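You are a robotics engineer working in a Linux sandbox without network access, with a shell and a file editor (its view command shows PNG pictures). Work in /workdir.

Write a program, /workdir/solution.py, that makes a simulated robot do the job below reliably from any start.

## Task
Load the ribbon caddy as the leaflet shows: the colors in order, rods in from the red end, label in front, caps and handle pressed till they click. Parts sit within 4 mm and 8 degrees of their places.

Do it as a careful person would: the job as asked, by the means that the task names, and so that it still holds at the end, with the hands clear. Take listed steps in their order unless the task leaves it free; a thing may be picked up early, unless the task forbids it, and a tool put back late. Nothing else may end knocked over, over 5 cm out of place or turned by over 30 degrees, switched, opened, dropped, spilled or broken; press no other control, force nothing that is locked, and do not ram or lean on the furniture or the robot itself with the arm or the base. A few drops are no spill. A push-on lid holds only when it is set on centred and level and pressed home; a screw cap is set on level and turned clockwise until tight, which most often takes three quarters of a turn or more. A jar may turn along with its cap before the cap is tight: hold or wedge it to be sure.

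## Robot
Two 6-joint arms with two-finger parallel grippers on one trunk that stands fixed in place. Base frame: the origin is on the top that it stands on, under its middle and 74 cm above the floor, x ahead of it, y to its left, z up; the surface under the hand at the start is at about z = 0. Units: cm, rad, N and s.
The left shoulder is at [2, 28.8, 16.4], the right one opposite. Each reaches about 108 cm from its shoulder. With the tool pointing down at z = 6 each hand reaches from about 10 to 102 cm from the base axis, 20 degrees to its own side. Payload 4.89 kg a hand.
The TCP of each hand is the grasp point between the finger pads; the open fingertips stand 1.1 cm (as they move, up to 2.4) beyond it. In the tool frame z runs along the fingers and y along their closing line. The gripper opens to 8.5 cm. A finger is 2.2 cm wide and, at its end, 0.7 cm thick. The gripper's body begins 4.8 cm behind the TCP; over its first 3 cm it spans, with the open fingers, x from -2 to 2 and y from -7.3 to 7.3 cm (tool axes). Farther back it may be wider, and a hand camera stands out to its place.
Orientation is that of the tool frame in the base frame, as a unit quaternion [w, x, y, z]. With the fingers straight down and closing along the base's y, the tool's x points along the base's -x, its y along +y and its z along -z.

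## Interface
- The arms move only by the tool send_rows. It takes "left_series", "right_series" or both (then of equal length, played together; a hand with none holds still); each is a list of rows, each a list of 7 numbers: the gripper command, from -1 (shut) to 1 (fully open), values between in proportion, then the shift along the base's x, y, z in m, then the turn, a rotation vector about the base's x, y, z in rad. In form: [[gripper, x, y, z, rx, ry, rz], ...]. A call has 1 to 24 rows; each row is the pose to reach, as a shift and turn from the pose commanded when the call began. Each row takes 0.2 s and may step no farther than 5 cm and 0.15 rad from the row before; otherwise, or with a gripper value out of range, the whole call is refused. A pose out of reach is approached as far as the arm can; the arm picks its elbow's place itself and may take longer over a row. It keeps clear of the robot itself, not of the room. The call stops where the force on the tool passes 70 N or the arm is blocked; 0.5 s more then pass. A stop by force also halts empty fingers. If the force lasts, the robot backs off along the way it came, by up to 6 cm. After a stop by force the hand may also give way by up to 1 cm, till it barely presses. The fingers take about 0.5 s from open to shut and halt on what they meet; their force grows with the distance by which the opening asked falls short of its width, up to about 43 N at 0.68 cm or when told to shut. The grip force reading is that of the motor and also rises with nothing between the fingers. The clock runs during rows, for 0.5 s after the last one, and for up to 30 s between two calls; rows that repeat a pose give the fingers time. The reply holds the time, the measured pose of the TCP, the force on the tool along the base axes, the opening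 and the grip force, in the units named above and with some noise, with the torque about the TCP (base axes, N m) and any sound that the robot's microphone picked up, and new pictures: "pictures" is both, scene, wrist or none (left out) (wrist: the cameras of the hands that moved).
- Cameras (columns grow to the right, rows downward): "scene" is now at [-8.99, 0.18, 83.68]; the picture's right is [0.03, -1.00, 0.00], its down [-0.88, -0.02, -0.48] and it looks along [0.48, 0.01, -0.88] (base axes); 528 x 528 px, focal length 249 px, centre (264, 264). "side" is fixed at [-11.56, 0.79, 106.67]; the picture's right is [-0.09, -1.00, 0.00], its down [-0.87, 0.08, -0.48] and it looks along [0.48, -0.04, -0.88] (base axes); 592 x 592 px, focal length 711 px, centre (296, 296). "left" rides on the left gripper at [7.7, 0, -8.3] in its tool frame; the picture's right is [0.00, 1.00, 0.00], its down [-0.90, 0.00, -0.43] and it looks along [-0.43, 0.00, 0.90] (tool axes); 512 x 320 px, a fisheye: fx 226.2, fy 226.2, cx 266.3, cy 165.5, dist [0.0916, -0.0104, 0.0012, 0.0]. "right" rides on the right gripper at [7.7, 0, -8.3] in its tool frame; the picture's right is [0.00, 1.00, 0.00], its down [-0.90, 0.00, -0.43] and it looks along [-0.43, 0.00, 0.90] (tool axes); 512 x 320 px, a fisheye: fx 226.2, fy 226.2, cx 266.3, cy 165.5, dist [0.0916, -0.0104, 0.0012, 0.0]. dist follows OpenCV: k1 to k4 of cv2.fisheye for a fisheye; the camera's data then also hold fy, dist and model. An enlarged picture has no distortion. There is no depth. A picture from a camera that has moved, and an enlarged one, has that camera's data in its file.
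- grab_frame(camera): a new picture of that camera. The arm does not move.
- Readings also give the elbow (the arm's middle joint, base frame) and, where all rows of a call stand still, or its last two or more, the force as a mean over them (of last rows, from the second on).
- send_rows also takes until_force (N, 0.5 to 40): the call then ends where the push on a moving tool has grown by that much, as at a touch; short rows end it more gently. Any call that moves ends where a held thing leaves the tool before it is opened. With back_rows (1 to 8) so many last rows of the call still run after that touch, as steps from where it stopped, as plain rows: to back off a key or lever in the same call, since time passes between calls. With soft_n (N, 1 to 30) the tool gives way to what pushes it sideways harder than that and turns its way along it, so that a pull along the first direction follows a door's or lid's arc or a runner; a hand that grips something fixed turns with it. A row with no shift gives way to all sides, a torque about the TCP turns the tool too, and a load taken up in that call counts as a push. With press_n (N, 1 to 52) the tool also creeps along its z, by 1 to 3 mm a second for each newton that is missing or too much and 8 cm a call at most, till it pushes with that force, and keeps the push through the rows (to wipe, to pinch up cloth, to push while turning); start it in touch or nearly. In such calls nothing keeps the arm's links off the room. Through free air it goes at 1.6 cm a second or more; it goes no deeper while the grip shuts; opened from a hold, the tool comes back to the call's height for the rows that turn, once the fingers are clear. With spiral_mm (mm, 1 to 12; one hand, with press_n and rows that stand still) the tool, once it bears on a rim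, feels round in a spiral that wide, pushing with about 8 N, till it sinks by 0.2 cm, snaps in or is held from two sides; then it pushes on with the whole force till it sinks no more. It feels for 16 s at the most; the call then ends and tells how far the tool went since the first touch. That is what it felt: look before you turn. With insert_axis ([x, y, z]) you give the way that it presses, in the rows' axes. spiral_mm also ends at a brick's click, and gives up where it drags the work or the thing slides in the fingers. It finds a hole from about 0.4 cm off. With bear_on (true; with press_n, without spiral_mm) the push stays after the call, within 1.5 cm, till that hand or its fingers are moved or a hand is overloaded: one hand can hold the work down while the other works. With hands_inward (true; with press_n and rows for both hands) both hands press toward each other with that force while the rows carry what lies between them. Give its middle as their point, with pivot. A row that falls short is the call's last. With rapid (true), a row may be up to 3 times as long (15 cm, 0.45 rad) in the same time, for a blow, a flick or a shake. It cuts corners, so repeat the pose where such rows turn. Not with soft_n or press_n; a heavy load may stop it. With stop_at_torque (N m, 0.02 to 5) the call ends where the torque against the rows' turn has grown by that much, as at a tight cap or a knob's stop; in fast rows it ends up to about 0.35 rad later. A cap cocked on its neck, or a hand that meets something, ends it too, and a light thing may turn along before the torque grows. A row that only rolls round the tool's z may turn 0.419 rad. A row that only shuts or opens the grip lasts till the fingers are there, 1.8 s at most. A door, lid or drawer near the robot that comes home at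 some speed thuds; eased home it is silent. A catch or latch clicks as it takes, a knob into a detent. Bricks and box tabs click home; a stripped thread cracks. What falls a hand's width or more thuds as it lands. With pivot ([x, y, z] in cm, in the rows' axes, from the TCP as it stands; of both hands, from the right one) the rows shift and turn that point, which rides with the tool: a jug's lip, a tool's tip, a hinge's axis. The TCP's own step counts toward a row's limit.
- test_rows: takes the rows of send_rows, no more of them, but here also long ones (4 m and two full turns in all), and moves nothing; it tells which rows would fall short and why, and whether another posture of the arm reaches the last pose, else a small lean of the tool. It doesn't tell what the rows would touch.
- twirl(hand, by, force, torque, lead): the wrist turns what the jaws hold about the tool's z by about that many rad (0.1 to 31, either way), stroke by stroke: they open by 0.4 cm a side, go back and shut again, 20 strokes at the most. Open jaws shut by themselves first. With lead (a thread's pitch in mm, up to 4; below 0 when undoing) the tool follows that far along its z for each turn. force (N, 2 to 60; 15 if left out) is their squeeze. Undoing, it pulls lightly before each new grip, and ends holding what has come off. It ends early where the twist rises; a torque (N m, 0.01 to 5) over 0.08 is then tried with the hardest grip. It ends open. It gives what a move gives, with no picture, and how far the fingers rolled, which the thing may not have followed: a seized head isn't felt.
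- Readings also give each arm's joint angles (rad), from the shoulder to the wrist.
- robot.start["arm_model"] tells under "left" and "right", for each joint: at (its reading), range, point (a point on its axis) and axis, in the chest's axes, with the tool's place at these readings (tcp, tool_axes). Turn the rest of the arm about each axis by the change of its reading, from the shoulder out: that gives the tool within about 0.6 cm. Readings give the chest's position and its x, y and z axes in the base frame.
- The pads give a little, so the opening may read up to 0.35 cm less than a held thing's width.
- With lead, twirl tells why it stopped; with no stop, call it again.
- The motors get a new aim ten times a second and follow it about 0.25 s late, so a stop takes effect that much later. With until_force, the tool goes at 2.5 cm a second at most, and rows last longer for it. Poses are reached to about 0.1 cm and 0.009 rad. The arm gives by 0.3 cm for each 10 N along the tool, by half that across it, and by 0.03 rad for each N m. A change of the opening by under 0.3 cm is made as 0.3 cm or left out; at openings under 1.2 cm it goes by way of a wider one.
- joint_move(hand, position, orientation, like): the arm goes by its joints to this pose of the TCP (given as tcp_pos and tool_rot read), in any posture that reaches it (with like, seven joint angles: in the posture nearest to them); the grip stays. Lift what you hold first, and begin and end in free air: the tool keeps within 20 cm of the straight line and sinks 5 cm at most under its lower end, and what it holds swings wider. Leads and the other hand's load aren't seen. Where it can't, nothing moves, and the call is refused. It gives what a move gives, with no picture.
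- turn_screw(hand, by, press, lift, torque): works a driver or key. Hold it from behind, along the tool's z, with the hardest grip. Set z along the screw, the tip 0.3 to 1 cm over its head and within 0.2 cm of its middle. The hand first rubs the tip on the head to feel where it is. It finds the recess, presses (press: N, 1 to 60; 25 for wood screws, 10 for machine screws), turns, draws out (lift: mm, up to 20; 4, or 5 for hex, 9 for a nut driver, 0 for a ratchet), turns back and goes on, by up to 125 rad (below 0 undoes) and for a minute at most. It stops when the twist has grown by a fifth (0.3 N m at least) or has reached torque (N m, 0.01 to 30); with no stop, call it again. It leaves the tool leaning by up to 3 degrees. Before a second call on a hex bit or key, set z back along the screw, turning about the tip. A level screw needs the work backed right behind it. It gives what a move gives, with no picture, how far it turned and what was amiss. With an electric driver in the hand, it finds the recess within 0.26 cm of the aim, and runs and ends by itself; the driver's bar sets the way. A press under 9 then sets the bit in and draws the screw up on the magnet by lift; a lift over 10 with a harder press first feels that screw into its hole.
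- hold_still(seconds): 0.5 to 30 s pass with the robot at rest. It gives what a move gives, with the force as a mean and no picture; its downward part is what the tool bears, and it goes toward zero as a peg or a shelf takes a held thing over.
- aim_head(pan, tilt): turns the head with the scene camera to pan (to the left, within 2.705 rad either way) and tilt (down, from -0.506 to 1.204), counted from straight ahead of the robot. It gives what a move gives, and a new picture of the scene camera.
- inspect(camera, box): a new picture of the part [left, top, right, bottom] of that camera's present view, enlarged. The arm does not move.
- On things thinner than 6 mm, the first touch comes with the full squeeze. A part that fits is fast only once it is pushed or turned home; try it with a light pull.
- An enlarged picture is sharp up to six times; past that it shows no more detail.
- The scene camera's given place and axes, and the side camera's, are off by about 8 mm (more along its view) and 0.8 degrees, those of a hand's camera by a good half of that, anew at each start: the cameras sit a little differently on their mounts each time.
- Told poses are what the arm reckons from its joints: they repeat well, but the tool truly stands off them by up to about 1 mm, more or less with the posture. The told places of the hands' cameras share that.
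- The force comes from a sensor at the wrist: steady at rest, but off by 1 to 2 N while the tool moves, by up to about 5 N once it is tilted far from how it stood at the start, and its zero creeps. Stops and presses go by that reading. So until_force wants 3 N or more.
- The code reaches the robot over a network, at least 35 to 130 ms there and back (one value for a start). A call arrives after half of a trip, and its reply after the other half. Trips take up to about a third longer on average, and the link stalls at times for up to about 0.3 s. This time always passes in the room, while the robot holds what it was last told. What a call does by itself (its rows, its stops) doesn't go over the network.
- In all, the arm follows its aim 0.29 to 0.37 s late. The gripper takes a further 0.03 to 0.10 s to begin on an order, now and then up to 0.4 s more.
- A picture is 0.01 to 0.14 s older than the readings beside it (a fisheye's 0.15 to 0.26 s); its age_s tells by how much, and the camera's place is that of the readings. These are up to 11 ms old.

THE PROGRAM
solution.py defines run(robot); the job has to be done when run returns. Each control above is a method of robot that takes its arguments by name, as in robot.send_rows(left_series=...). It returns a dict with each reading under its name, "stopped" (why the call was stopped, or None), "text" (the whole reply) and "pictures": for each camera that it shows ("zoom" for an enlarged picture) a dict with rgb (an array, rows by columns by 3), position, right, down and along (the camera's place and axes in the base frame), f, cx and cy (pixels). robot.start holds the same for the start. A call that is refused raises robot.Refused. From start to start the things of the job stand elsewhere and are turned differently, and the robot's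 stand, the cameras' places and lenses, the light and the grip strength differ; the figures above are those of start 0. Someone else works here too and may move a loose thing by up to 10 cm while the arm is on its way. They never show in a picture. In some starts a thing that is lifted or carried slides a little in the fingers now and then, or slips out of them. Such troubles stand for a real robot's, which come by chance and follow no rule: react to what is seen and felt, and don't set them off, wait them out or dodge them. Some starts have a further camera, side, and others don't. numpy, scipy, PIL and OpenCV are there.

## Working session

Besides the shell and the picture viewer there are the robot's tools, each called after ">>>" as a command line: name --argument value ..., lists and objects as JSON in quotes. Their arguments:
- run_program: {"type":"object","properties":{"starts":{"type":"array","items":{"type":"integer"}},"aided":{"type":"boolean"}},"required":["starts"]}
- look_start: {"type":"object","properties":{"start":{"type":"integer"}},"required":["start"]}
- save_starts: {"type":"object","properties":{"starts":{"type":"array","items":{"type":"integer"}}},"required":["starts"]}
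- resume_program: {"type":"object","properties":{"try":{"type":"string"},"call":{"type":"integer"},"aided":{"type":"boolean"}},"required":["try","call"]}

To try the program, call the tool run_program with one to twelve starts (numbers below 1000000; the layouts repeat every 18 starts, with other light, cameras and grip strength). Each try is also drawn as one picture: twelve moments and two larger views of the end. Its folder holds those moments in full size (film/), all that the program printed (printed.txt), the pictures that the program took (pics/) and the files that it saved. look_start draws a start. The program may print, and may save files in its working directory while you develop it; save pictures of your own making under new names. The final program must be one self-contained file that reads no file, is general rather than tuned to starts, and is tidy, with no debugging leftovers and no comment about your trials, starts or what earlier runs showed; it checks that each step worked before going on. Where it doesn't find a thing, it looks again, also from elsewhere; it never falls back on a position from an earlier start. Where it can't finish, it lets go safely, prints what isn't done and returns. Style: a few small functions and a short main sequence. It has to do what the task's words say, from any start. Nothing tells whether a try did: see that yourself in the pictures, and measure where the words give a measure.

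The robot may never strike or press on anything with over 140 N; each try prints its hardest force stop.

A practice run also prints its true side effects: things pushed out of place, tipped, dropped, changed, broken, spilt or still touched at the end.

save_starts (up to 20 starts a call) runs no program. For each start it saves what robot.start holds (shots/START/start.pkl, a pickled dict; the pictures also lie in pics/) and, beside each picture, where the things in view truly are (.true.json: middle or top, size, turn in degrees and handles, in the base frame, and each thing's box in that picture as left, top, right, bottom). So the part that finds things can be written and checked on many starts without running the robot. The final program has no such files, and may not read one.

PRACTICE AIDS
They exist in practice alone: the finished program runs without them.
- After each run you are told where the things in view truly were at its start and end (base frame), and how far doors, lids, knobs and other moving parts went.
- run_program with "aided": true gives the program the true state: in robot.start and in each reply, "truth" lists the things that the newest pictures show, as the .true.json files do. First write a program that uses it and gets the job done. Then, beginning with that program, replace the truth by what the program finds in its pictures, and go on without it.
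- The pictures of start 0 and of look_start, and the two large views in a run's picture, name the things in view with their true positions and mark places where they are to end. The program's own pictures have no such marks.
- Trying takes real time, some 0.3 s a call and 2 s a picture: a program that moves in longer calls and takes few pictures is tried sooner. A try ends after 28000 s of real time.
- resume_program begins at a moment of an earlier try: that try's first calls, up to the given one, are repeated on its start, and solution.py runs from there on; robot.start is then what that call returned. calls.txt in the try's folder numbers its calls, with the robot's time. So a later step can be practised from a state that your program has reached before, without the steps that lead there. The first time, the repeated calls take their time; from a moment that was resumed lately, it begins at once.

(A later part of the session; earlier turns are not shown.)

View /workdir/tmp/side0.png

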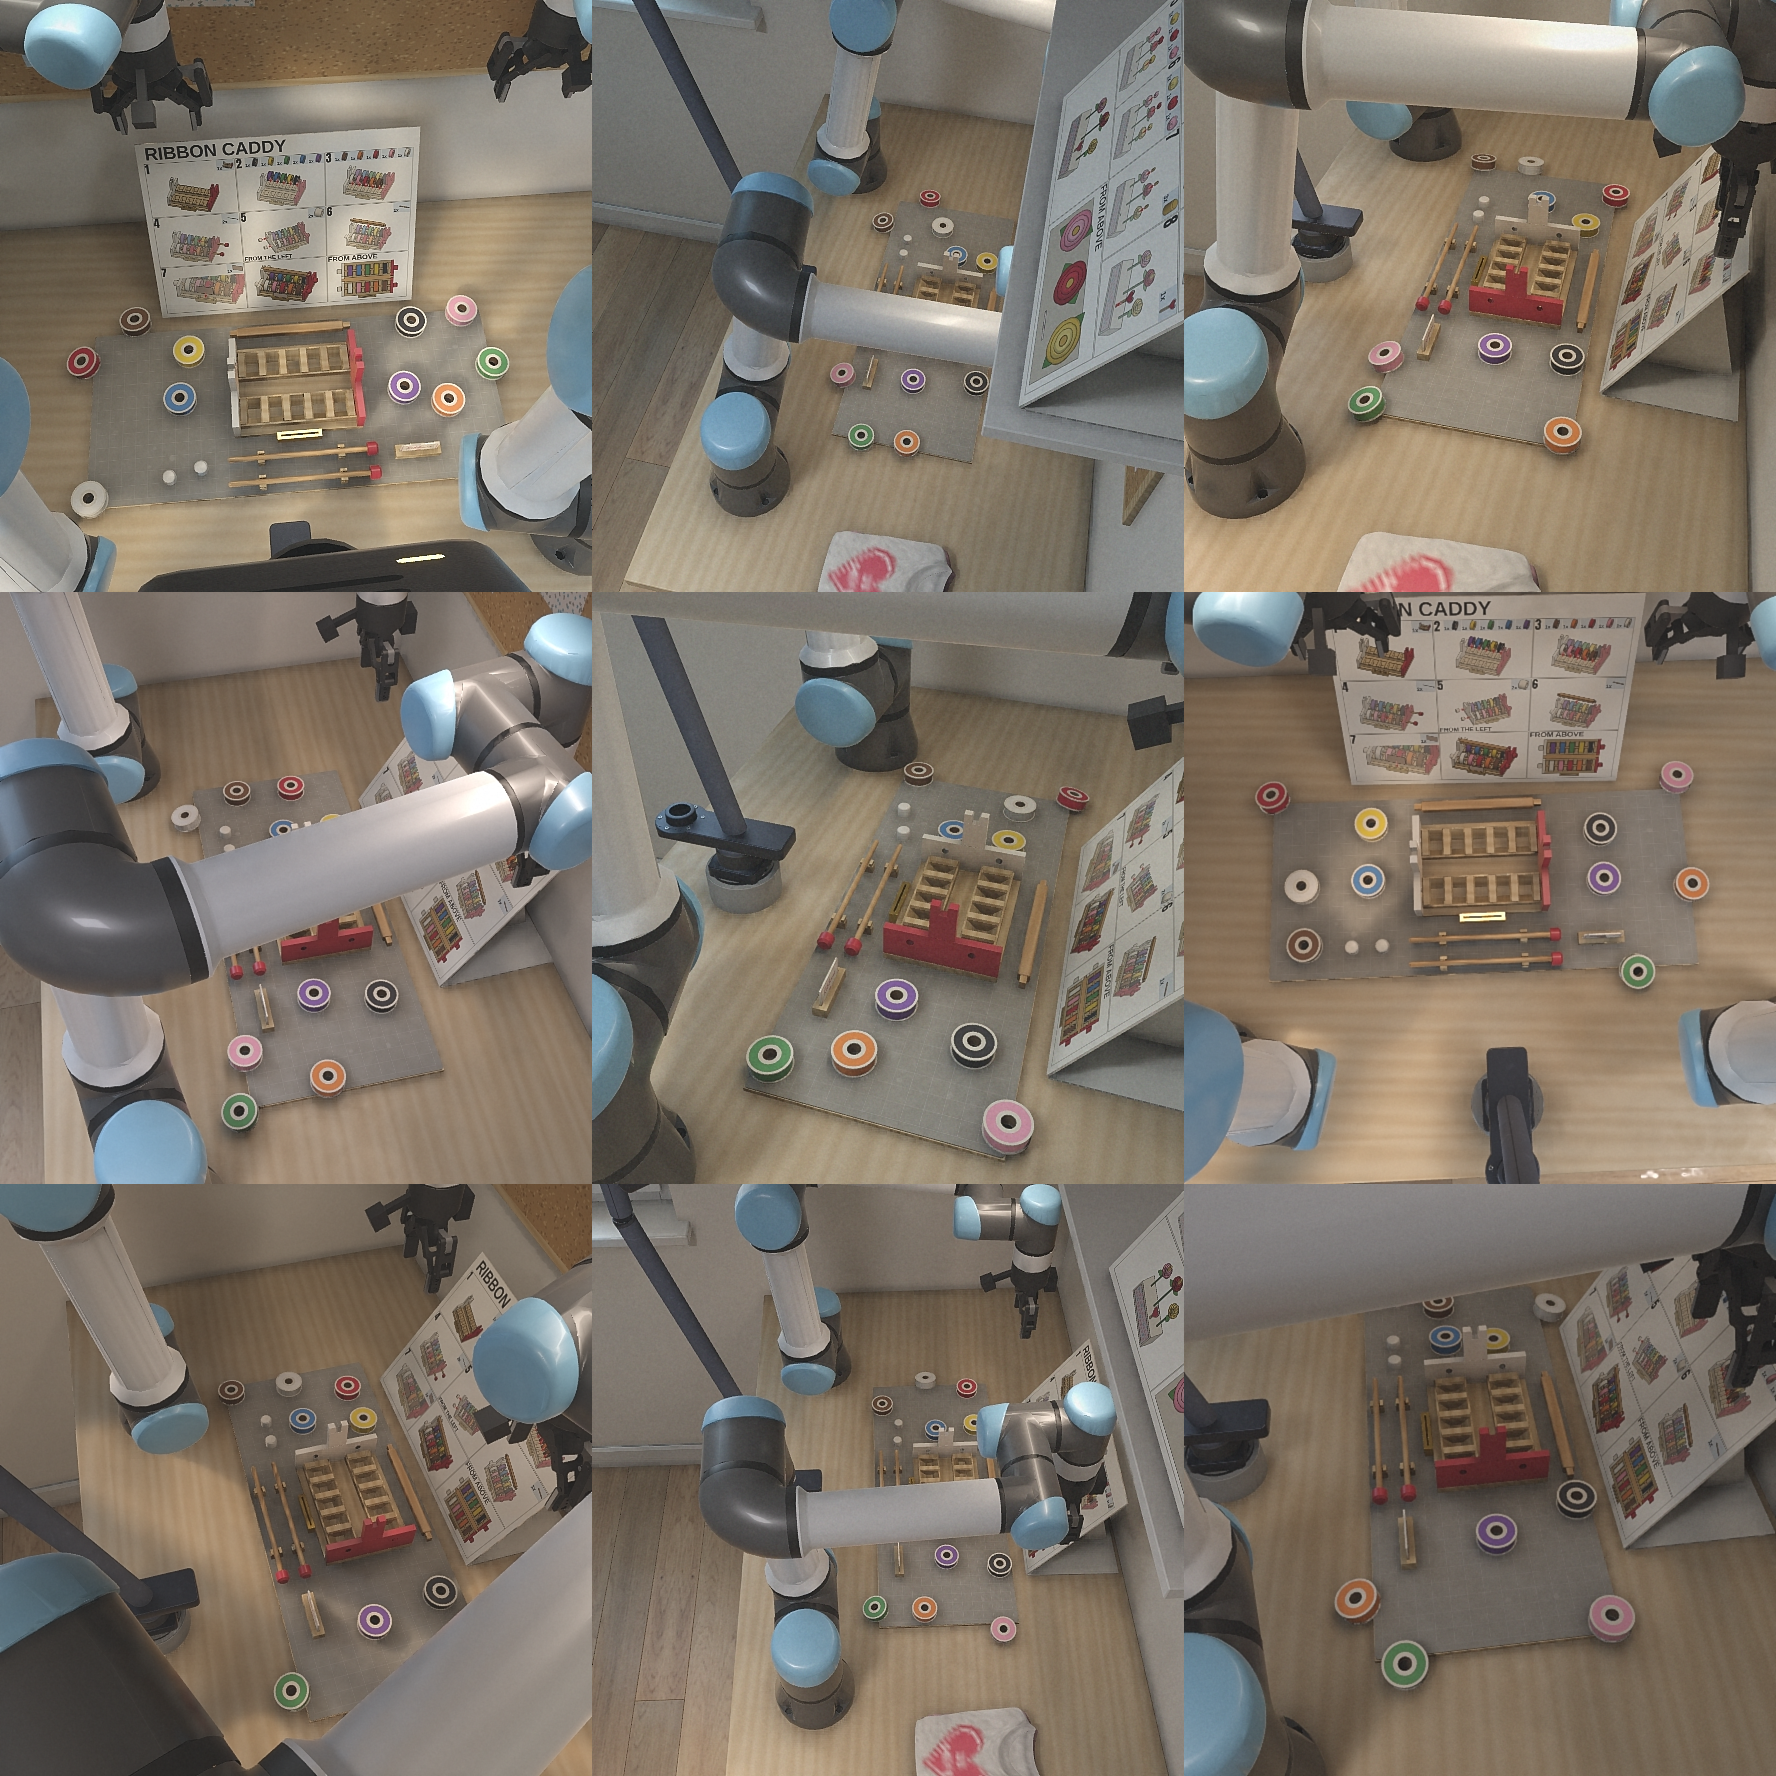

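View /workdir/tmp/side1.png

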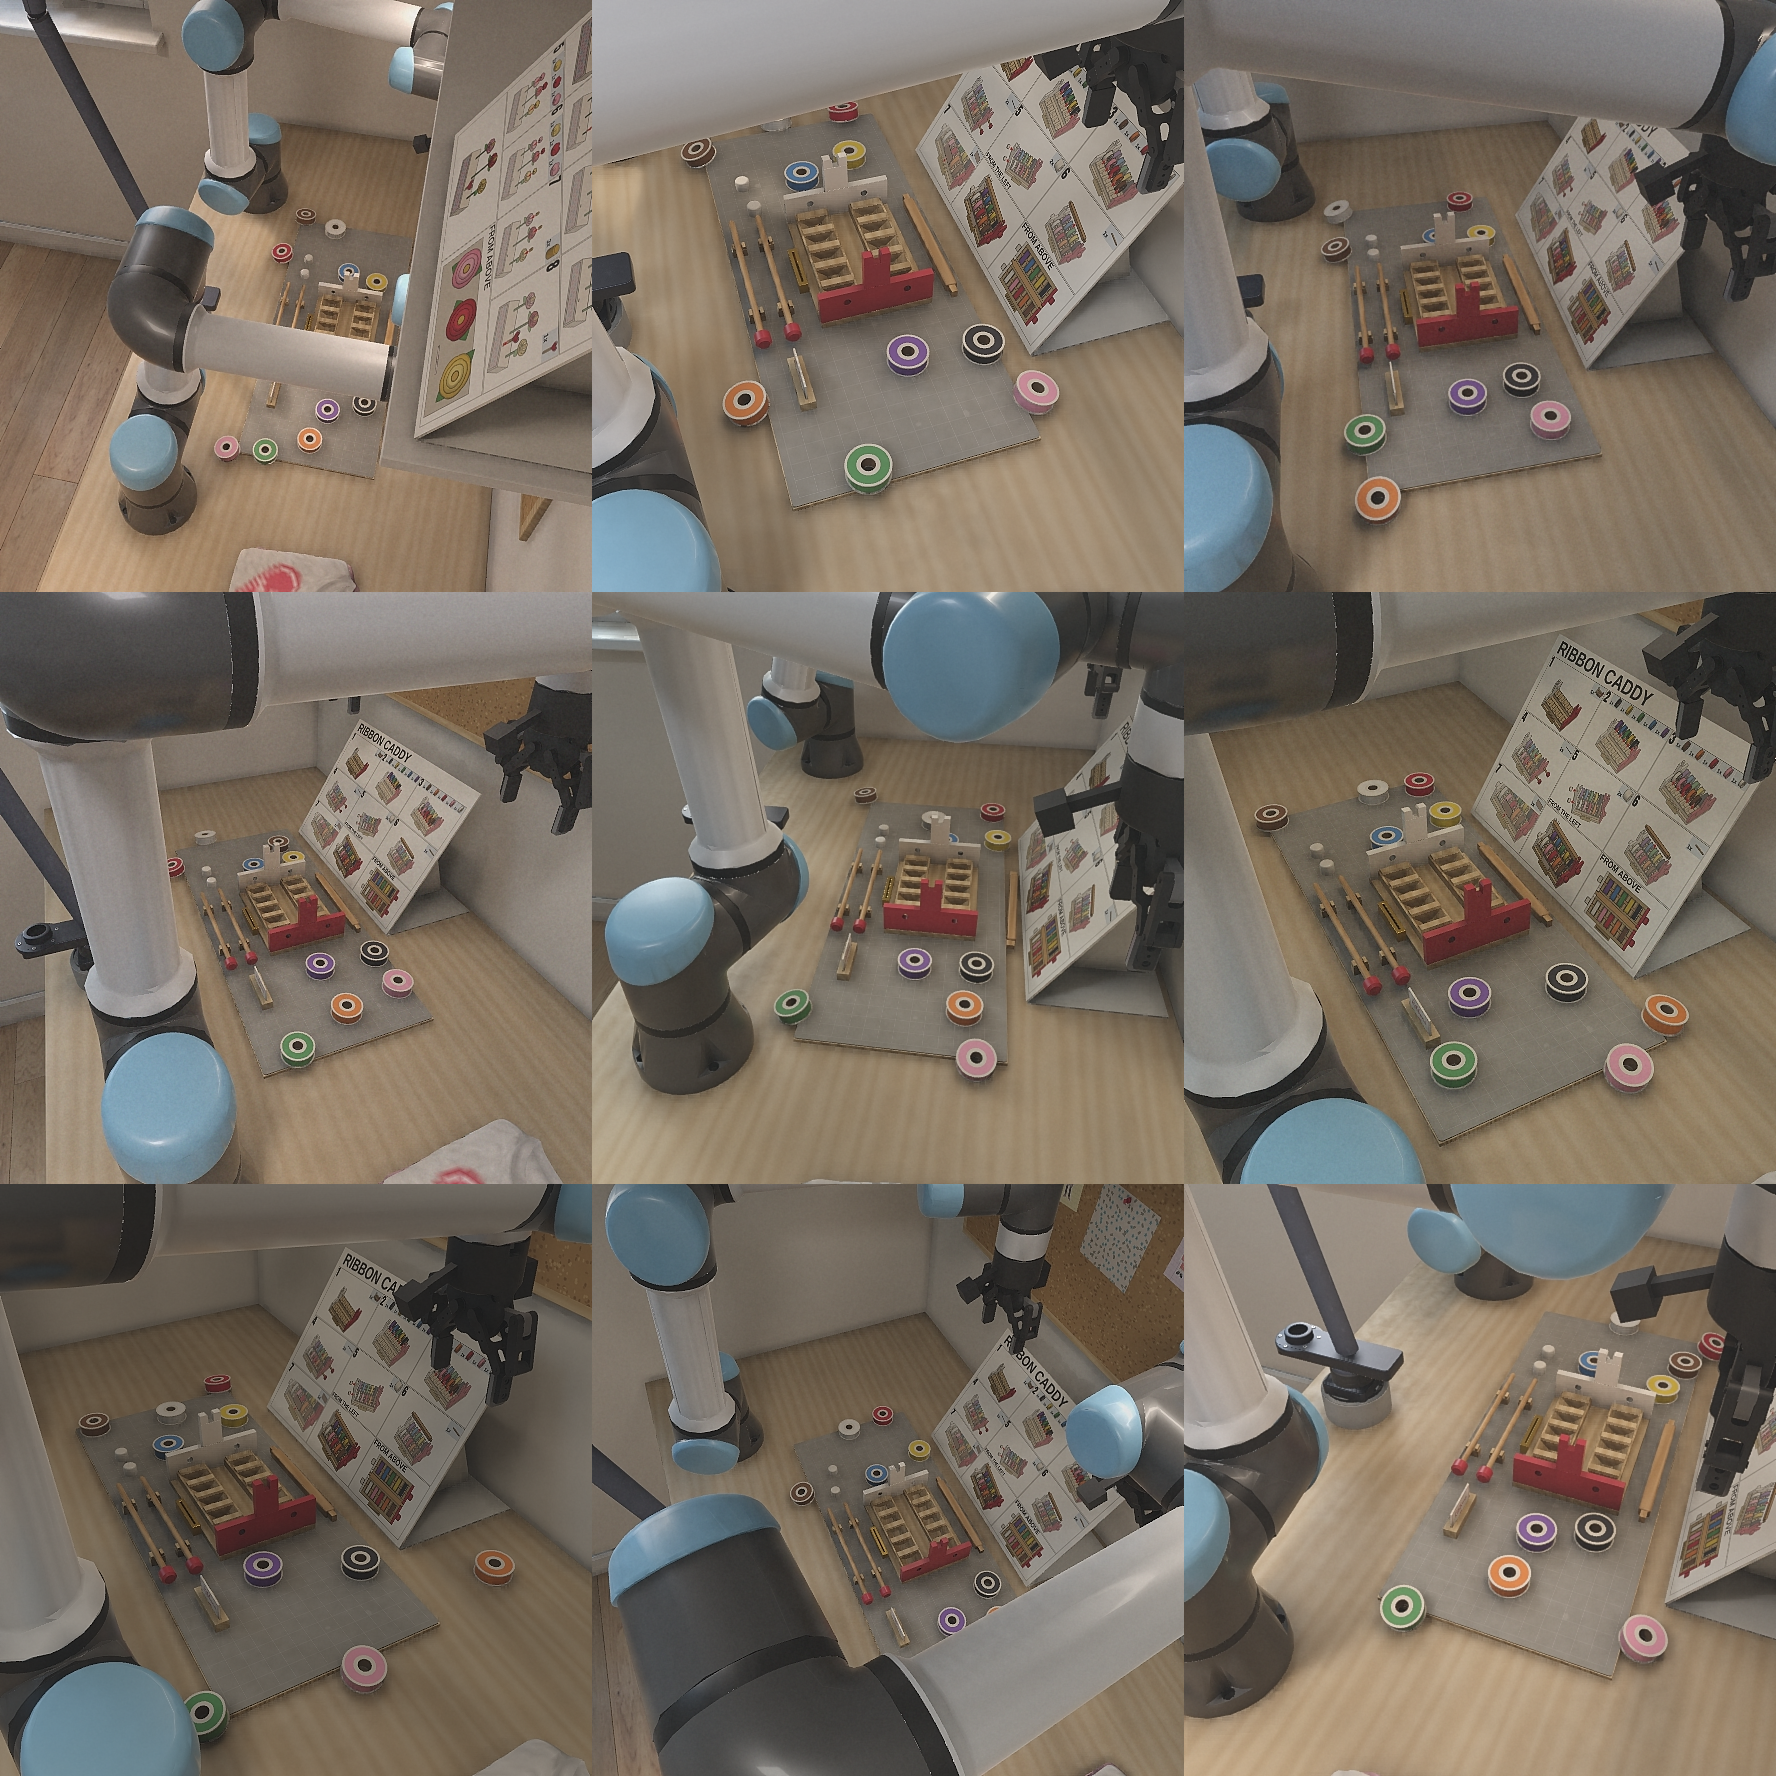

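```bash
cd /workdir; cat > tmp/tr.py <<'E'
import json,glob,pickle
import sys
def truth(i):
    d={}
    for c in ['scene','side','left','right']:
        try: t=json.load(open(f'shots/{i}/pics/000_{c}.true.json'))['things']
        except: continue
        for x in t:
            k=(x['name'],tuple(x['centre']))
            d[k]=x
    return list(d.values())
if __name__=='__main__':
  T=[truth(i) for i in range(18)]
  names=sorted({x['name'] for t in T for x in t})
  for n in names:
    print(n, [x['size'] for x in T[0] if x['name']==n][:1])
    print('   ',' | '.join(';'.join('%.1f,%.1f,%.1f y%d t%d'%(*x['centre'],x['yaw'],x['tilt']) for x in t if x['name']==n) for t in T))
  for i in range(18):
    s=pickle.load(open(f'shots/{i}/start.pkl','rb'))
    print(i,s['left_tcp_pos'],s['right_tcp_pos'],s['head pan, tilt'],s['chest position'],s['pictures']['scene']['position'],s['pictures']['scene']['f'],s['pictures']['left']['f'])
E
python3 tmp/tr.py
```

```text
black satin reel [[5.0, 5.0, 1.8]]
    39.3,-22.6,1.7 y45 t0 | 44.5,-12.8,1.7 y-63 t0 | 43.7,-14.4,1.7 y44 t0 | 40.7,-16.7,1.7 y-63 t0 | 35.9,-18.1,1.7 y33 t0 | 39.8,-16.4,1.7 y-68 t0 | 42.7,-6.7,1.7 y-109 t0 | 43.8,-17.1,1.7 y-115 t0 | 44.6,-11.5,1.7 y-85 t0 | 42.0,-14.2,1.7 y-90 t0 | 44.9,-16.4,1.7 y-9 t0 | 39.8,-16.7,1.7 y118 t0 | 44.2,-14.4,1.7 y166 t0 | 42.0,-24.2,1.7 y-90 t0 | 40.7,-17.8,1.7 y0 t0 | 42.9,-17.2,1.7 y27 t0 | 42.0,-14.2,1.7 y-90 t0 | 39.7,-12.0,1.7 y-98 t0
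blue satin reel [[5.0, 5.0, 1.8]]
    29.0,15.3,1.7 y73 t0 | 34.9,19.2,1.7 y-20 t0 | 33.3,24.0,1.7 y-70 t0 | 33.0,19.3,1.7 y-90 t0 | 25.4,19.1,1.7 y23 t0 | 33.0,19.3,1.7 y-90 t0 | 31.2,31.5,1.7 y147 t0 | 33.0,19.3,1.7 y-90 t0 | 31.0,21.2,1.7 y-95 t0 | 33.0,19.3,1.7 y-90 t0 | 31.6,20.7,1.7 y-56 t0 | 34.2,19.5,1.7 y83 t0 | 33.0,19.3,1.7 y-90 t0 | 35.3,8.5,1.7 y-171 t0 | 33.0,19.3,1.7 y-90 t0 | 30.2,19.9,1.7 y55 t0 | 32.7,17.8,1.7 y-70 t0 | 30.8,21.0,1.7 y-156 t0
brown satin reel [[5.0, 5.0, 1.8]]
    43.3,22.6,1.4 y-171 t11 | 16.4,25.9,1.3 y24 t10 | 19.8,35.2,1.5 y-54 t15 | 26.6,30.8,1.7 y-5 t0 | 16.0,33.8,1.7 y14 t0 | 23.5,28.8,1.7 y-90 t0 | 19.9,41.8,1.7 y-176 t0 | 20.8,27.3,1.7 y-169 t0 | 30.6,29.9,1.7 y-86 t0 | 19.6,35.0,1.5 y146 t16 | 18.0,31.1,1.6 y-49 t17 | 16.9,20.5,1.4 y58 t12 | 41.3,26.5,1.7 y76 t0 | 17.0,25.6,1.3 y22 t11 | 19.5,33.2,1.7 y64 t0 | 21.6,32.3,1.7 y-81 t0 | 16.4,19.7,1.3 y120 t10 | 44.1,26.0,1.7 y17 t0
caddy handle [[19.7, 1.6, 1.4]]
    39.7,-2.7,1.5 y-90 t0 | 44.7,2.3,1.5 y-90 t0 | 44.7,2.3,1.5 y-90 t0 | 44.7,2.3,1.5 y-90 t0 | 39.7,2.3,1.5 y-90 t0 | 44.7,2.3,1.5 y-90 t0 | 44.7,12.3,1.5 y-90 t0 | 44.7,2.3,1.5 y-90 t0 | 44.7,2.3,1.5 y-90 t0 | 44.7,2.3,1.5 y-90 t0 | 44.7,2.3,1.5 y-90 t0 | 44.7,2.3,1.5 y-90 t0 | 44.7,2.3,1.5 y-90 t0 | 47.7,-8.2,0.8 y-93 t90 | 44.7,2.3,1.5 y-90 t0 | 44.7,2.3,1.5 y-90 t0 | 44.7,2.3,1.5 y-90 t0 | 44.7,2.3,1.5 y-90 t0
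caddy label [[5.6, 0.2, 3.4]]
    18.0,-20.2,2.8 y-90 t0 | 23.0,-15.2,2.8 y-90 t0 | 23.0,-15.2,2.8 y-90 t0 | 23.0,-15.2,2.8 y-90 t0 | 18.0,-15.2,2.8 y-90 t0 | 23.0,-15.2,2.8 y-90 t0 | 23.0,-5.2,2.8 y-90 t0 | 23.0,-15.2,2.8 y-90 t0 | 23.0,-15.2,2.8 y-90 t0 | 23.0,-15.2,2.8 y-90 t0 | 23.0,-15.2,2.8 y-90 t0 | 23.0,-15.2,2.8 y-90 t0 | 23.0,-15.2,2.8 y-90 t0 | 23.0,-25.2,2.8 y-90 t0 | 23.0,-15.2,2.8 y-90 t0 | 23.0,-15.2,2.8 y-90 t0 | 23.0,-15.2,2.8 y-90 t0 | 23.0,-15.2,2.8 y-90 t0
green satin reel [[5.0, 5.0, 1.8]]
    30.9,-34.4,1.7 y121 t0 | 24.6,-29.6,1.7 y39 t0 | 18.0,-29.0,1.6 y-160 t16 | 16.8,-30.3,1.4 y-117 t11 | 15.3,-26.2,1.7 y45 t0 | 17.8,-20.1,1.5 y-31 t16 | 17.2,-15.3,1.4 y79 t13 | 17.9,-26.0,1.6 y-68 t17 | 21.9,-31.0,1.4 y-150 t13 | 24.3,-28.9,1.7 y-14 t0 | 27.1,-28.2,1.7 y32 t0 | 18.8,-21.6,1.7 y-85 t0 | 24.3,-28.0,1.7 y96 t0 | 17.4,-35.0,1.5 y-78 t13 | 23.6,-22.5,1.7 y0 t0 | 16.5,-29.0,1.3 y-116 t10 | 20.6,-29.1,1.7 y-87 t0 | 22.4,-30.5,1.5 y-135 t15
orange satin reel [[5.0, 5.0, 1.8]]
    25.4,-26.2,1.7 y-87 t0 | 33.5,-29.0,1.7 y101 t0 | 45.2,-28.4,1.7 y56 t0 | 29.7,-28.0,1.7 y-44 t0 | 23.7,-22.9,1.7 y-48 t0 | 30.5,-29.5,1.7 y-76 t0 | 31.4,-20.1,1.6 y93 t18 | 27.7,-26.6,1.7 y132 t0 | 16.9,-22.5,1.4 y178 t12 | 32.5,-24.7,1.7 y-90 t0 | 16.5,-16.0,1.3 y120 t10 | 19.5,-31.1,1.4 y-5 t12 | 34.2,-23.8,1.7 y-170 t0 | 40.6,-32.3,1.7 y67 t0 | 48.1,-27.0,1.4 y109 t12 | 58.1,-25.5,0.9 y-49 t0 | 40.4,-21.3,1.7 y166 t0 | 32.1,-22.1,1.7 y7 t0
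pink satin reel [[5.0, 5.0, 1.8]]
    40.7,-31.3,1.7 y-138 t0 | 17.6,-16.7,1.5 y154 t14 | 17.8,-19.8,1.5 y62 t16 | 19.0,-21.7,1.7 y4 t0 | 41.1,-26.7,1.7 y91 t0 | 48.1,-29.2,1.4 y125 t12 | 46.0,-15.1,1.7 y169 t0 | 42.9,-31.5,1.4 y-26 t11 | 45.1,-28.4,1.7 y165 t0 | 16.6,-29.7,1.4 y99 t11 | 48.1,-24.4,1.4 y125 t12 | 41.5,-24.2,1.7 y-90 t0 | 44.3,-22.1,1.7 y-96 t0 | 42.4,-40.5,1.5 y-63 t15 | 39.9,-31.2,1.4 y176 t12 | 34.3,-31.6,1.4 y79 t11 | 47.6,-25.3,1.5 y-88 t13 | 48.4,-24.3,1.4 y177 t11
purple satin reel [[5.0, 5.0, 1.8]]
    28.0,-19.7,1.7 y-90 t0 | 31.9,-15.1,1.7 y-135 t0 | 33.0,-14.7,1.7 y-90 t0 | 30.8,-14.4,1.7 y-2 t0 | 26.0,-14.3,1.7 y-177 t0 | 31.9,-16.3,1.7 y87 t0 | 31.5,-8.6,1.7 y94 t0 | 33.0,-14.7,1.7 y-90 t0 | 33.9,-15.5,1.7 y-128 t0 | 34.8,-17.4,1.7 y-169 t0 | 35.8,-15.3,1.7 y-110 t0 | 32.2,-18.2,1.7 y-97 t0 | 34.1,-13.8,1.7 y-81 t0 | 33.0,-24.7,1.7 y-90 t0 | 29.5,-14.6,1.7 y-31 t0 | 31.3,-12.4,1.7 y69 t0 | 32.4,-18.1,1.7 y-102 t0 | 33.0,-14.7,1.7 y-90 t0
red headed rod [[2.0, 2.0, 22.4]]
    18.6,-2.9,2.4 y-180 t90;15.0,-2.9,2.4 y-180 t90 | 23.6,2.1,2.4 y-180 t90;20.0,2.1,2.4 y-180 t90 | 23.6,2.1,2.4 y-180 t90;20.0,2.1,2.4 y-180 t90 | 23.6,2.1,2.4 y-180 t90;20.0,2.1,2.4 y-180 t90 | 18.6,2.1,2.4 y-180 t90;15.0,2.1,2.4 y-180 t90 | 23.6,2.1,2.4 y-180 t90;20.0,2.1,2.4 y-180 t90 | 23.6,12.1,2.4 y-180 t90;20.0,12.1,2.4 y-180 t90 | 23.6,2.1,2.4 y-180 t90;20.0,2.1,2.4 y-180 t90 | 23.6,2.1,2.4 y-180 t90;20.0,2.1,2.4 y-180 t90 | 23.6,2.1,2.4 y-180 t90;20.0,2.1,2.4 y-180 t90 | 23.6,2.1,2.4 y-180 t90;20.0,2.1,2.4 y-180 t90 | 23.6,2.1,2.4 y-180 t90;20.0,2.1,2.4 y-180 t90 | 23.6,2.1,2.4 y-180 t90;20.0,2.1,2.4 y-180 t90 | 23.6,-7.9,2.4 y-180 t90;20.0,-7.9,2.4 y-180 t90 | 23.6,2.1,2.4 y-180 t90;20.0,2.1,2.4 y-180 t90 | 23.6,2.1,2.4 y-180 t90;20.0,2.1,2.4 y-180 t90 | 23.6,2.1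,2.4 y-180 t90;20.0,2.1,2.4 y-180 t90 | 23.6,2.1,2.4 y-180 t90;20.0,2.1,2.4 y-180 t90
red satin reel [[5.0, 5.0, 1.8]]
    36.6,30.7,1.4 y-134 t12 | 25.6,35.9,1.4 y-178 t12 | 46.2,29.3,1.7 y-30 t0 | 36.6,30.1,1.7 y-33 t0 | 41.6,34.5,1.5 y-101 t15 | 47.2,34.2,1.5 y125 t14 | 41.6,37.2,1.7 y-143 t0 | 41.4,31.9,1.7 y105 t0 | 23.6,34.0,1.7 y-73 t0 | 16.5,22.5,1.3 y6 t10 | 41.8,34.9,1.6 y7 t17 | 40.6,31.6,1.7 y-59 t0 | 16.6,26.2,1.4 y-92 t11 | 44.1,21.2,1.7 y-52 t0 | 43.7,31.6,1.7 y-109 t0 | 45.5,36.2,1.4 y153 t11 | 40.9,33.8,1.7 y52 t0 | 47.7,33.2,1.4 y-4 t13
white rod cap [[2.0, 2.0, 1.6]]
    18.0,12.3,1.6 y-90 t0;17.0,17.0,1.6 y149 t0 | 23.0,17.3,1.6 y-90 t0;23.0,21.8,1.6 y-90 t0 | 23.0,17.3,1.6 y-90 t0;23.0,21.8,1.6 y-90 t0 | 23.0,17.3,1.6 y-90 t0;23.0,21.8,1.6 y-90 t0 | 18.0,17.3,1.6 y-90 t0;16.4,23.3,1.6 y-172 t0 | 23.0,17.3,1.6 y-90 t0;23.0,21.8,1.6 y-90 t0 | 24.5,28.5,1.6 y57 t0;24.7,33.3,1.6 y-150 t0 | 24.0,16.5,1.6 y88 t0;24.4,21.6,1.6 y-26 t0 | 23.0,17.3,1.6 y-90 t0;23.0,21.8,1.6 y-90 t0 | 23.0,17.3,1.6 y-90 t0;23.0,21.8,1.6 y-90 t0 | 23.6,15.9,1.6 y-91 t0;23.0,21.8,1.6 y-90 t0 | 23.0,17.3,1.6 y-90 t0;23.0,21.8,1.6 y-90 t0 | 23.0,17.3,1.6 y-90 t0;23.0,21.8,1.6 y-90 t0 | 23.0,7.3,1.6 y-90 t0;23.0,11.8,1.6 y-90 t0 | 23.0,17.3,1.6 y-90 t0;23.0,21.8,1.6 y-90 t0 | 23.0,17.3,1.6 y-90 t0;23.0,21.8,1.6 y-90 t0 | 23.0,17.3,1.6 y-90 t0;24.4,23.0,1.6 y-29 t0 | 23.0,17.3,1.6 y-90 t0;23.0,21.8,1.6 y-90 t0
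white satin reel [[5.0, 5.0, 1.8]]
    14.7,28.5,1.7 y116 t0 | 30.3,27.1,1.7 y-81 t0 | 29.0,36.3,1.3 y109 t10 | 16.6,26.9,1.4 y-84 t11 | 33.8,28.8,1.7 y-98 t0 | 32.5,29.3,1.7 y-90 t0 | 31.0,41.1,1.7 y65 t0 | 31.6,35.2,1.5 y-64 t15 | 48.3,27.5,1.4 y-97 t11 | 27.5,32.3,1.7 y105 t0 | 31.0,36.3,1.3 y82 t11 | 17.7,33.2,1.5 y-135 t15 | 26.3,36.3,1.3 y51 t10 | 32.5,16.3,1.7 y-21 t0 | 36.1,32.9,1.7 y105 t0 | 34.2,29.8,1.7 y-15 t0 | 32.0,32.8,1.7 y39 t0 | 32.6,34.2,1.7 y149 t0
yellow satin reel [[5.0, 5.0, 1.8]]
    37.0,13.8,1.7 y-90 t0 | 42.0,18.8,1.7 y-90 t0 | 42.0,18.8,1.7 y-90 t0 | 42.0,18.8,1.7 y-90 t0 | 33.6,19.0,1.7 y-55 t0 | 42.0,18.8,1.7 y-90 t0 | 42.0,28.8,1.7 y-90 t0 | 42.1,20.5,1.7 y-93 t0 | 38.2,19.7,1.7 y-13 t0 | 39.8,17.7,1.7 y-89 t0 | 39.6,23.5,1.7 y90 t0 | 42.0,18.8,1.7 y-90 t0 | 42.0,18.8,1.7 y-90 t0 | 45.1,10.7,1.7 y-95 t0 | 43.6,21.5,1.7 y8 t0 | 43.2,23.9,1.7 y3 t0 | 44.3,20.6,1.7 y59 t0 | 42.0,18.8,1.7 y-90 t0
0 [54.55, 13.18, 35.77] [56.76, -37.72, 35.12] [0.026, 1.07] [-0.0, -0.0, 16.39] [-8.99  0.18 83.68] 248.9 226.2
1 [61.82, 27.0, 27.85] [60.27, -22.38, 28.9] [0.157, 1.049] [0.01, -0.0, 16.41] [-8.91  1.13 83.84] 212.0 226.2
2 [52.0, 21.22, 35.51] [60.3, -18.11, 31.7] [0.033, 1.009] [-0.0, 0.01, 16.38] [-8.54  0.25 84.13] 225.3 226.2
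3 [49.62, 26.2, 27.41] [52.68, -19.35, 35.06] [-0.112, 1.009] [0.01, -0.0, 16.39] [-8.58 -0.83 84.13] 228.8 226.2
4 [49.44, 26.59, 30.44] [52.8, -18.93, 32.98] [0.113, 1.201] [0.01, 0.01, 16.39] [-10.07   0.68  82.84] 253.3 226.2
5 [53.23, 17.8, 32.7] [54.71, -25.81, 26.36] [0.031, 1.121] [-0.01, -0.01, 16.41] [-9.38  0.2  83.35] 200.7 226.2
6 [50.54, 34.12, 29.48] [46.82, -7.85, 35.07] [0.222, 1.051] [0.0, -0.01, 16.4] [-9.01  1.57 83.83] 245.3 226.2
7 [50.3, 24.74, 31.05] [49.56, -26.3, 34.6] [-0.033, 1.136] [0.01, -0.02, 16.39] [-9.51 -0.21 83.24] 264.4 226.2
8 [53.37, 17.22, 33.59] [52.64, -19.36, 33.42] [0.061, 1.066] [0.02, 0.0, 16.41] [-8.97  0.43 83.71] 201.8 226.2
9 [52.74, 19.07, 34.67] [60.24, -28.24, 33.86] [-0.047, 1.201] [0.01, 0.01, 16.4] [-10.03  -0.28  82.84] 233.0 226.2
10 [53.22, 17.7, 33.26] [50.55, -24.34, 35.28] [0.197, 1.061] [0.0, 0.01, 16.4] [-9.06  1.39 83.74] 211.6 226.2
11 [50.9, 23.68, 28.05] [55.82, -27.89, 25.99] [0.105, 1.066] [0.01, -0.02, 16.4] [-8.99  0.73 83.71] 240.6 226.2
12 [52.56, 19.66, 35.16] [56.12, -27.92, 34.3] [-0.007, 1.066] [0.01, 0.01, 16.4] [-8.96e+00 -5.00e-02  8.37e+01] 209.8 226.2
13 [56.05, 1.74, 32.95] [53.29, -47.11, 31.22] [-0.082, 1.129] [-0.0, 0.0, 16.38] [-9.46 -0.54 83.29] 255.1 226.2
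14 [57.07, 19.7, 35.47] [50.54, -24.4, 33.65] [0.216, 1.197] [-0.0, -0.0, 16.41] [-10.14   1.29  82.85] 228.1 226.2
15 [51.89, 21.45, 34.29] [51.4, -22.51, 29.12] [0.035, 1.089] [0.0, 0.01, 16.4] [-9.14  0.24 83.55] 221.4 226.2
16 [54.37, 13.8, 36.24] [51.04, -23.34, 32.83] [-0.063, 1.094] [-0.01, -0.01, 16.39] [-9.19 -0.43 83.52] 255.4 226.2
17 [55.92, 23.64, 30.04] [49.31, -26.74, 34.02] [0.051, 1.073] [0.0, -0.01, 16.41] [-9.02  0.36 83.66] 198.7 226.2
```

```bash
cd /workdir; cat > solution.py <<'E'
import numpy as np, cv2
def run(robot):
    r = robot.inspect(camera="scene", box=[210,165,350,305])
    print(r["text"])
    print({k:(v if k!='rgb' else v.shape) for k,v in r["pictures"]["zoom"].items()})
    r = robot.inspect(camera="scene", box=[236,245,324,333])
    print({k:(v if k!='rgb' else v.shape) for k,v in r["pictures"]["zoom"].items()})
    r = robot.inspect(camera="side", box=[130,120,430,320])
    print({k:(v if k!='rgb' else v.shape) for k,v in r["pictures"]["zoom"].items()})
    for j in range(3):
        for i in range(3):
            x=140+i*90; y=145+j*55
            r = robot.inspect(camera="side", box=[x,y,x+105,y+70])
    r = robot.inspect(camera="side", box=[215,310,385,500])
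    r = robot.inspect(camera="left", box=[0,40,330,210])
    print({k:(v if k!='rgb' else v.shape) for k,v in r["pictures"]["zoom"].items()})
E
```

```text
(no output)
```

>>> run_program --starts '[0]' --aided true

```text
start 0: the program ran to its end; ended at 1 s after 14 calls; force stops 0; side effects: none; picture: runs/002_start0/film.png
truly, at the start (base frame, cm): purple satin reel middle [28.0, -19.7, 1.7], turned -90.0 degrees; blue satin reel middle [29.0, 15.3, 1.7], turned 73.0 degrees; green satin reel middle [30.9, -34.4, 1.7], turned 121.0 degrees; yellow satin reel middle [37.0, 13.8, 1.7], turned -90.0 degrees; black satin reel middle [39.3, -22.6, 1.7], turned 45.0 degrees; white satin reel middle [14.7, 28.5, 1.7], turned 116.0 degrees; pink satin reel middle [40.7, -31.3, 1.7], turned -138.0 degrees; red satin reel middle [36.6, 30.7, 1.4], turned -134.0 degrees; orange satin reel middle [25.4, -26.2, 1.7], turned -87.0 degrees; brown satin reel middle [43.3, 22.6, 1.4], turned -171.0 degrees; red headed rod middle [18.6, -2.9, 2.4], turned -180.0 degrees; red headed rod middle [15.0, -2.9, 2.4], turned -180.0 degrees; caddy label middle [18.0, -20.2, 2.8], turned -90.0 degrees; white rod cap middle [18.0, 12.3, 1.6], turned -90.0 degrees; white rod cap middle [17.0, 17.0, 1.6], turned 149.0 degrees; caddy handle middle [39.7, -2.7, 1.5], turned -90.0 degrees
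truly, at the end (base frame, cm): purple satin reel middle [28.0, -19.7, 1.7], turned -90.0 degrees; blue satin reel middle [29.0, 15.3, 1.7], turned 73.0 degrees; green satin reel middle [30.9, -34.4, 1.7], turned 121.0 degrees; yellow satin reel middle [37.0, 13.8, 1.7], turned -90.0 degrees; black satin reel middle [39.3, -22.6, 1.7], turned 45.0 degrees; white satin reel middle [14.7, 28.5, 1.7], turned 116.0 degrees; pink satin reel middle [40.7, -31.3, 1.7], turned -138.0 degrees; red satin reel middle [36.6, 30.7, 1.4], turned -134.0 degrees; orange satin reel middle [25.4, -26.2, 1.7], turned -87.0 degrees; brown satin reel middle [43.3, 22.6, 1.4], turned -171.0 degrees; red headed rod middle [18.6, -2.9, 2.4], turned -180.0 degrees; red headed rod middle [15.0, -2.9, 2.4], turned -180.0 degrees; caddy label middle [18.0, -20.2, 2.8], turned -90.0 degrees; white rod cap middle [18.0, 12.3, 1.6], turned -90.0 degrees; white rod cap middle [17.0, 17.0, 1.6], turned 149.0 degrees; caddy handle middle [39.7, -2.7, 1.5], turned -90.0 degrees
3.77 times; it has an f, cx and cy of its own
{'position': array([-8.99,  0.18, 83.68]), 'right': array([ 0.0254, -0.9997,  0.    ]), 'down': array([-0.8771, -0.0223, -0.4797]), 'along': array([ 0.4796,  0.0122, -0.8774]), 'f': 938.7, 'cx': 203.7, 'cy': 373.4, 'age_s': 0.075, 'rgb': (528, 528, 3)}
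{'position': array([-8.99,  0.18, 83.68]), 'right': array([ 0.0254, -0.9997,  0.    ]), 'down': array([-0.8771, -0.0223, -0.4797]), 'along': array([ 0.4796,  0.0122, -0.8774]), 'f': 1493.4, 'cx': 168.0, 'cy': 114.0, 'age_s': 0.091, 'rgb': (528, 528, 3)}
{'position': array([-11.56,   0.79, 106.67]), 'right': array([-0.0859, -0.9963,  0.    ]), 'down': array([-0.8748,  0.0754, -0.4786]), 'along': array([ 0.4768, -0.0411, -0.8781]), 'f': 1403.5, 'cx': 327.6, 'cy': 446.0, 'age_s': 0.084, 'rgb': (592, 592, 3)}
{'position': array([46.84, 13.14, 44.05]), 'right': array([-0.0011,  1.    , -0.0016]), 'down': array([0.9036, 0.0018, 0.4285]), 'along': array([ 0.4285, -0.001 , -0.9036]), 'f': 208.1, 'cx': 446.2, 'cy': 446.2, 'age_s': 0.199, 'rgb': (512, 512, 3)}
```

```bash
cd /workdir; ls -R runs | head -80; cat runs/002_start0/calls.txt
```

```text
runs:
002_start0

runs/002_start0:
calls.txt
film
film.png
pics
printed.txt
solution.py

runs/002_start0/film:
00_0s.png
01_0s.png
02_0s.png
03_0s.png
04_0s.png
05_0s.png
06_1s.png
07_1s.png
08_1s.png
09_1s.png
10_1s.png
11_1s.png

runs/002_start0/pics:
000_left.json
000_left.png
000_right.json
000_right.png
000_scene.json
000_scene.png
000_side.json
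000_side.png
001_zoom.json
001_zoom.png
002_zoom.json
002_zoom.png
003_zoom.json
003_zoom.png
004_zoom.json
004_zoom.png
005_zoom.json
005_zoom.png
006_zoom.json
006_zoom.png
007_zoom.json
007_zoom.png
008_zoom.json
008_zoom.png
009_zoom.json
009_zoom.png
010_zoom.json
010_zoom.png
011_zoom.json
011_zoom.png
012_zoom.json
012_zoom.png
013_zoom.json
013_zoom.png
014_zoom.json
014_zoom.png
1 0.1 s inspect
2 0.1 s inspect
3 0.2 s inspect
4 0.2 s inspect
5 0.3 s inspect
6 0.4 s inspect
7 0.4 s inspect
8 0.5 s inspect
9 0.5 s inspect
10 0.6 s inspect
11 0.6 s inspect
12 0.7 s inspect
13 0.7 s inspect
14 0.8 s inspect
```

```bash
cd /workdir; cat > tmp/mont.py <<'E'
import sys,cv2,numpy as np
def mont(files,out,cols=3,size=None):
    ims=[cv2.imread(f) if isinstance(f,str) else f for f in files]
    h=max(i.shape[0] for i in ims); w=max(i.shape[1] for i in ims)
    ims=[cv2.copyMakeBorder(i,0,h-i.shape[0],0,w-i.shape[1],0) for i in ims]
    while len(ims)%cols: ims.append(np.zeros_like(ims[0]))
    m=np.vstack([np.hstack(ims[j:j+cols]) for j in range(0,len(ims),cols)])
    if size: m=cv2.resize(m,None,fx=size,fy=size,interpolation=cv2.INTER_AREA if size<1 else cv2.INTER_CUBIC)
    cv2.imwrite(out,m)
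if __name__=='__main__':
    mont(sys.argv[4:],sys.argv[1],int(sys.argv[2]),float(sys.argv[3]))
E
python3 tmp/mont.py tmp/a.png 3 1 runs/002_start0/pics/0{04,05,06,07,08,09,10,11,12}_zoom.png;python3 tmp/mont.py tmp/b.png 3 1 runs/002_start0/pics/0{01,02,03,13,14}_zoom.png
```

```text
(no output)
```

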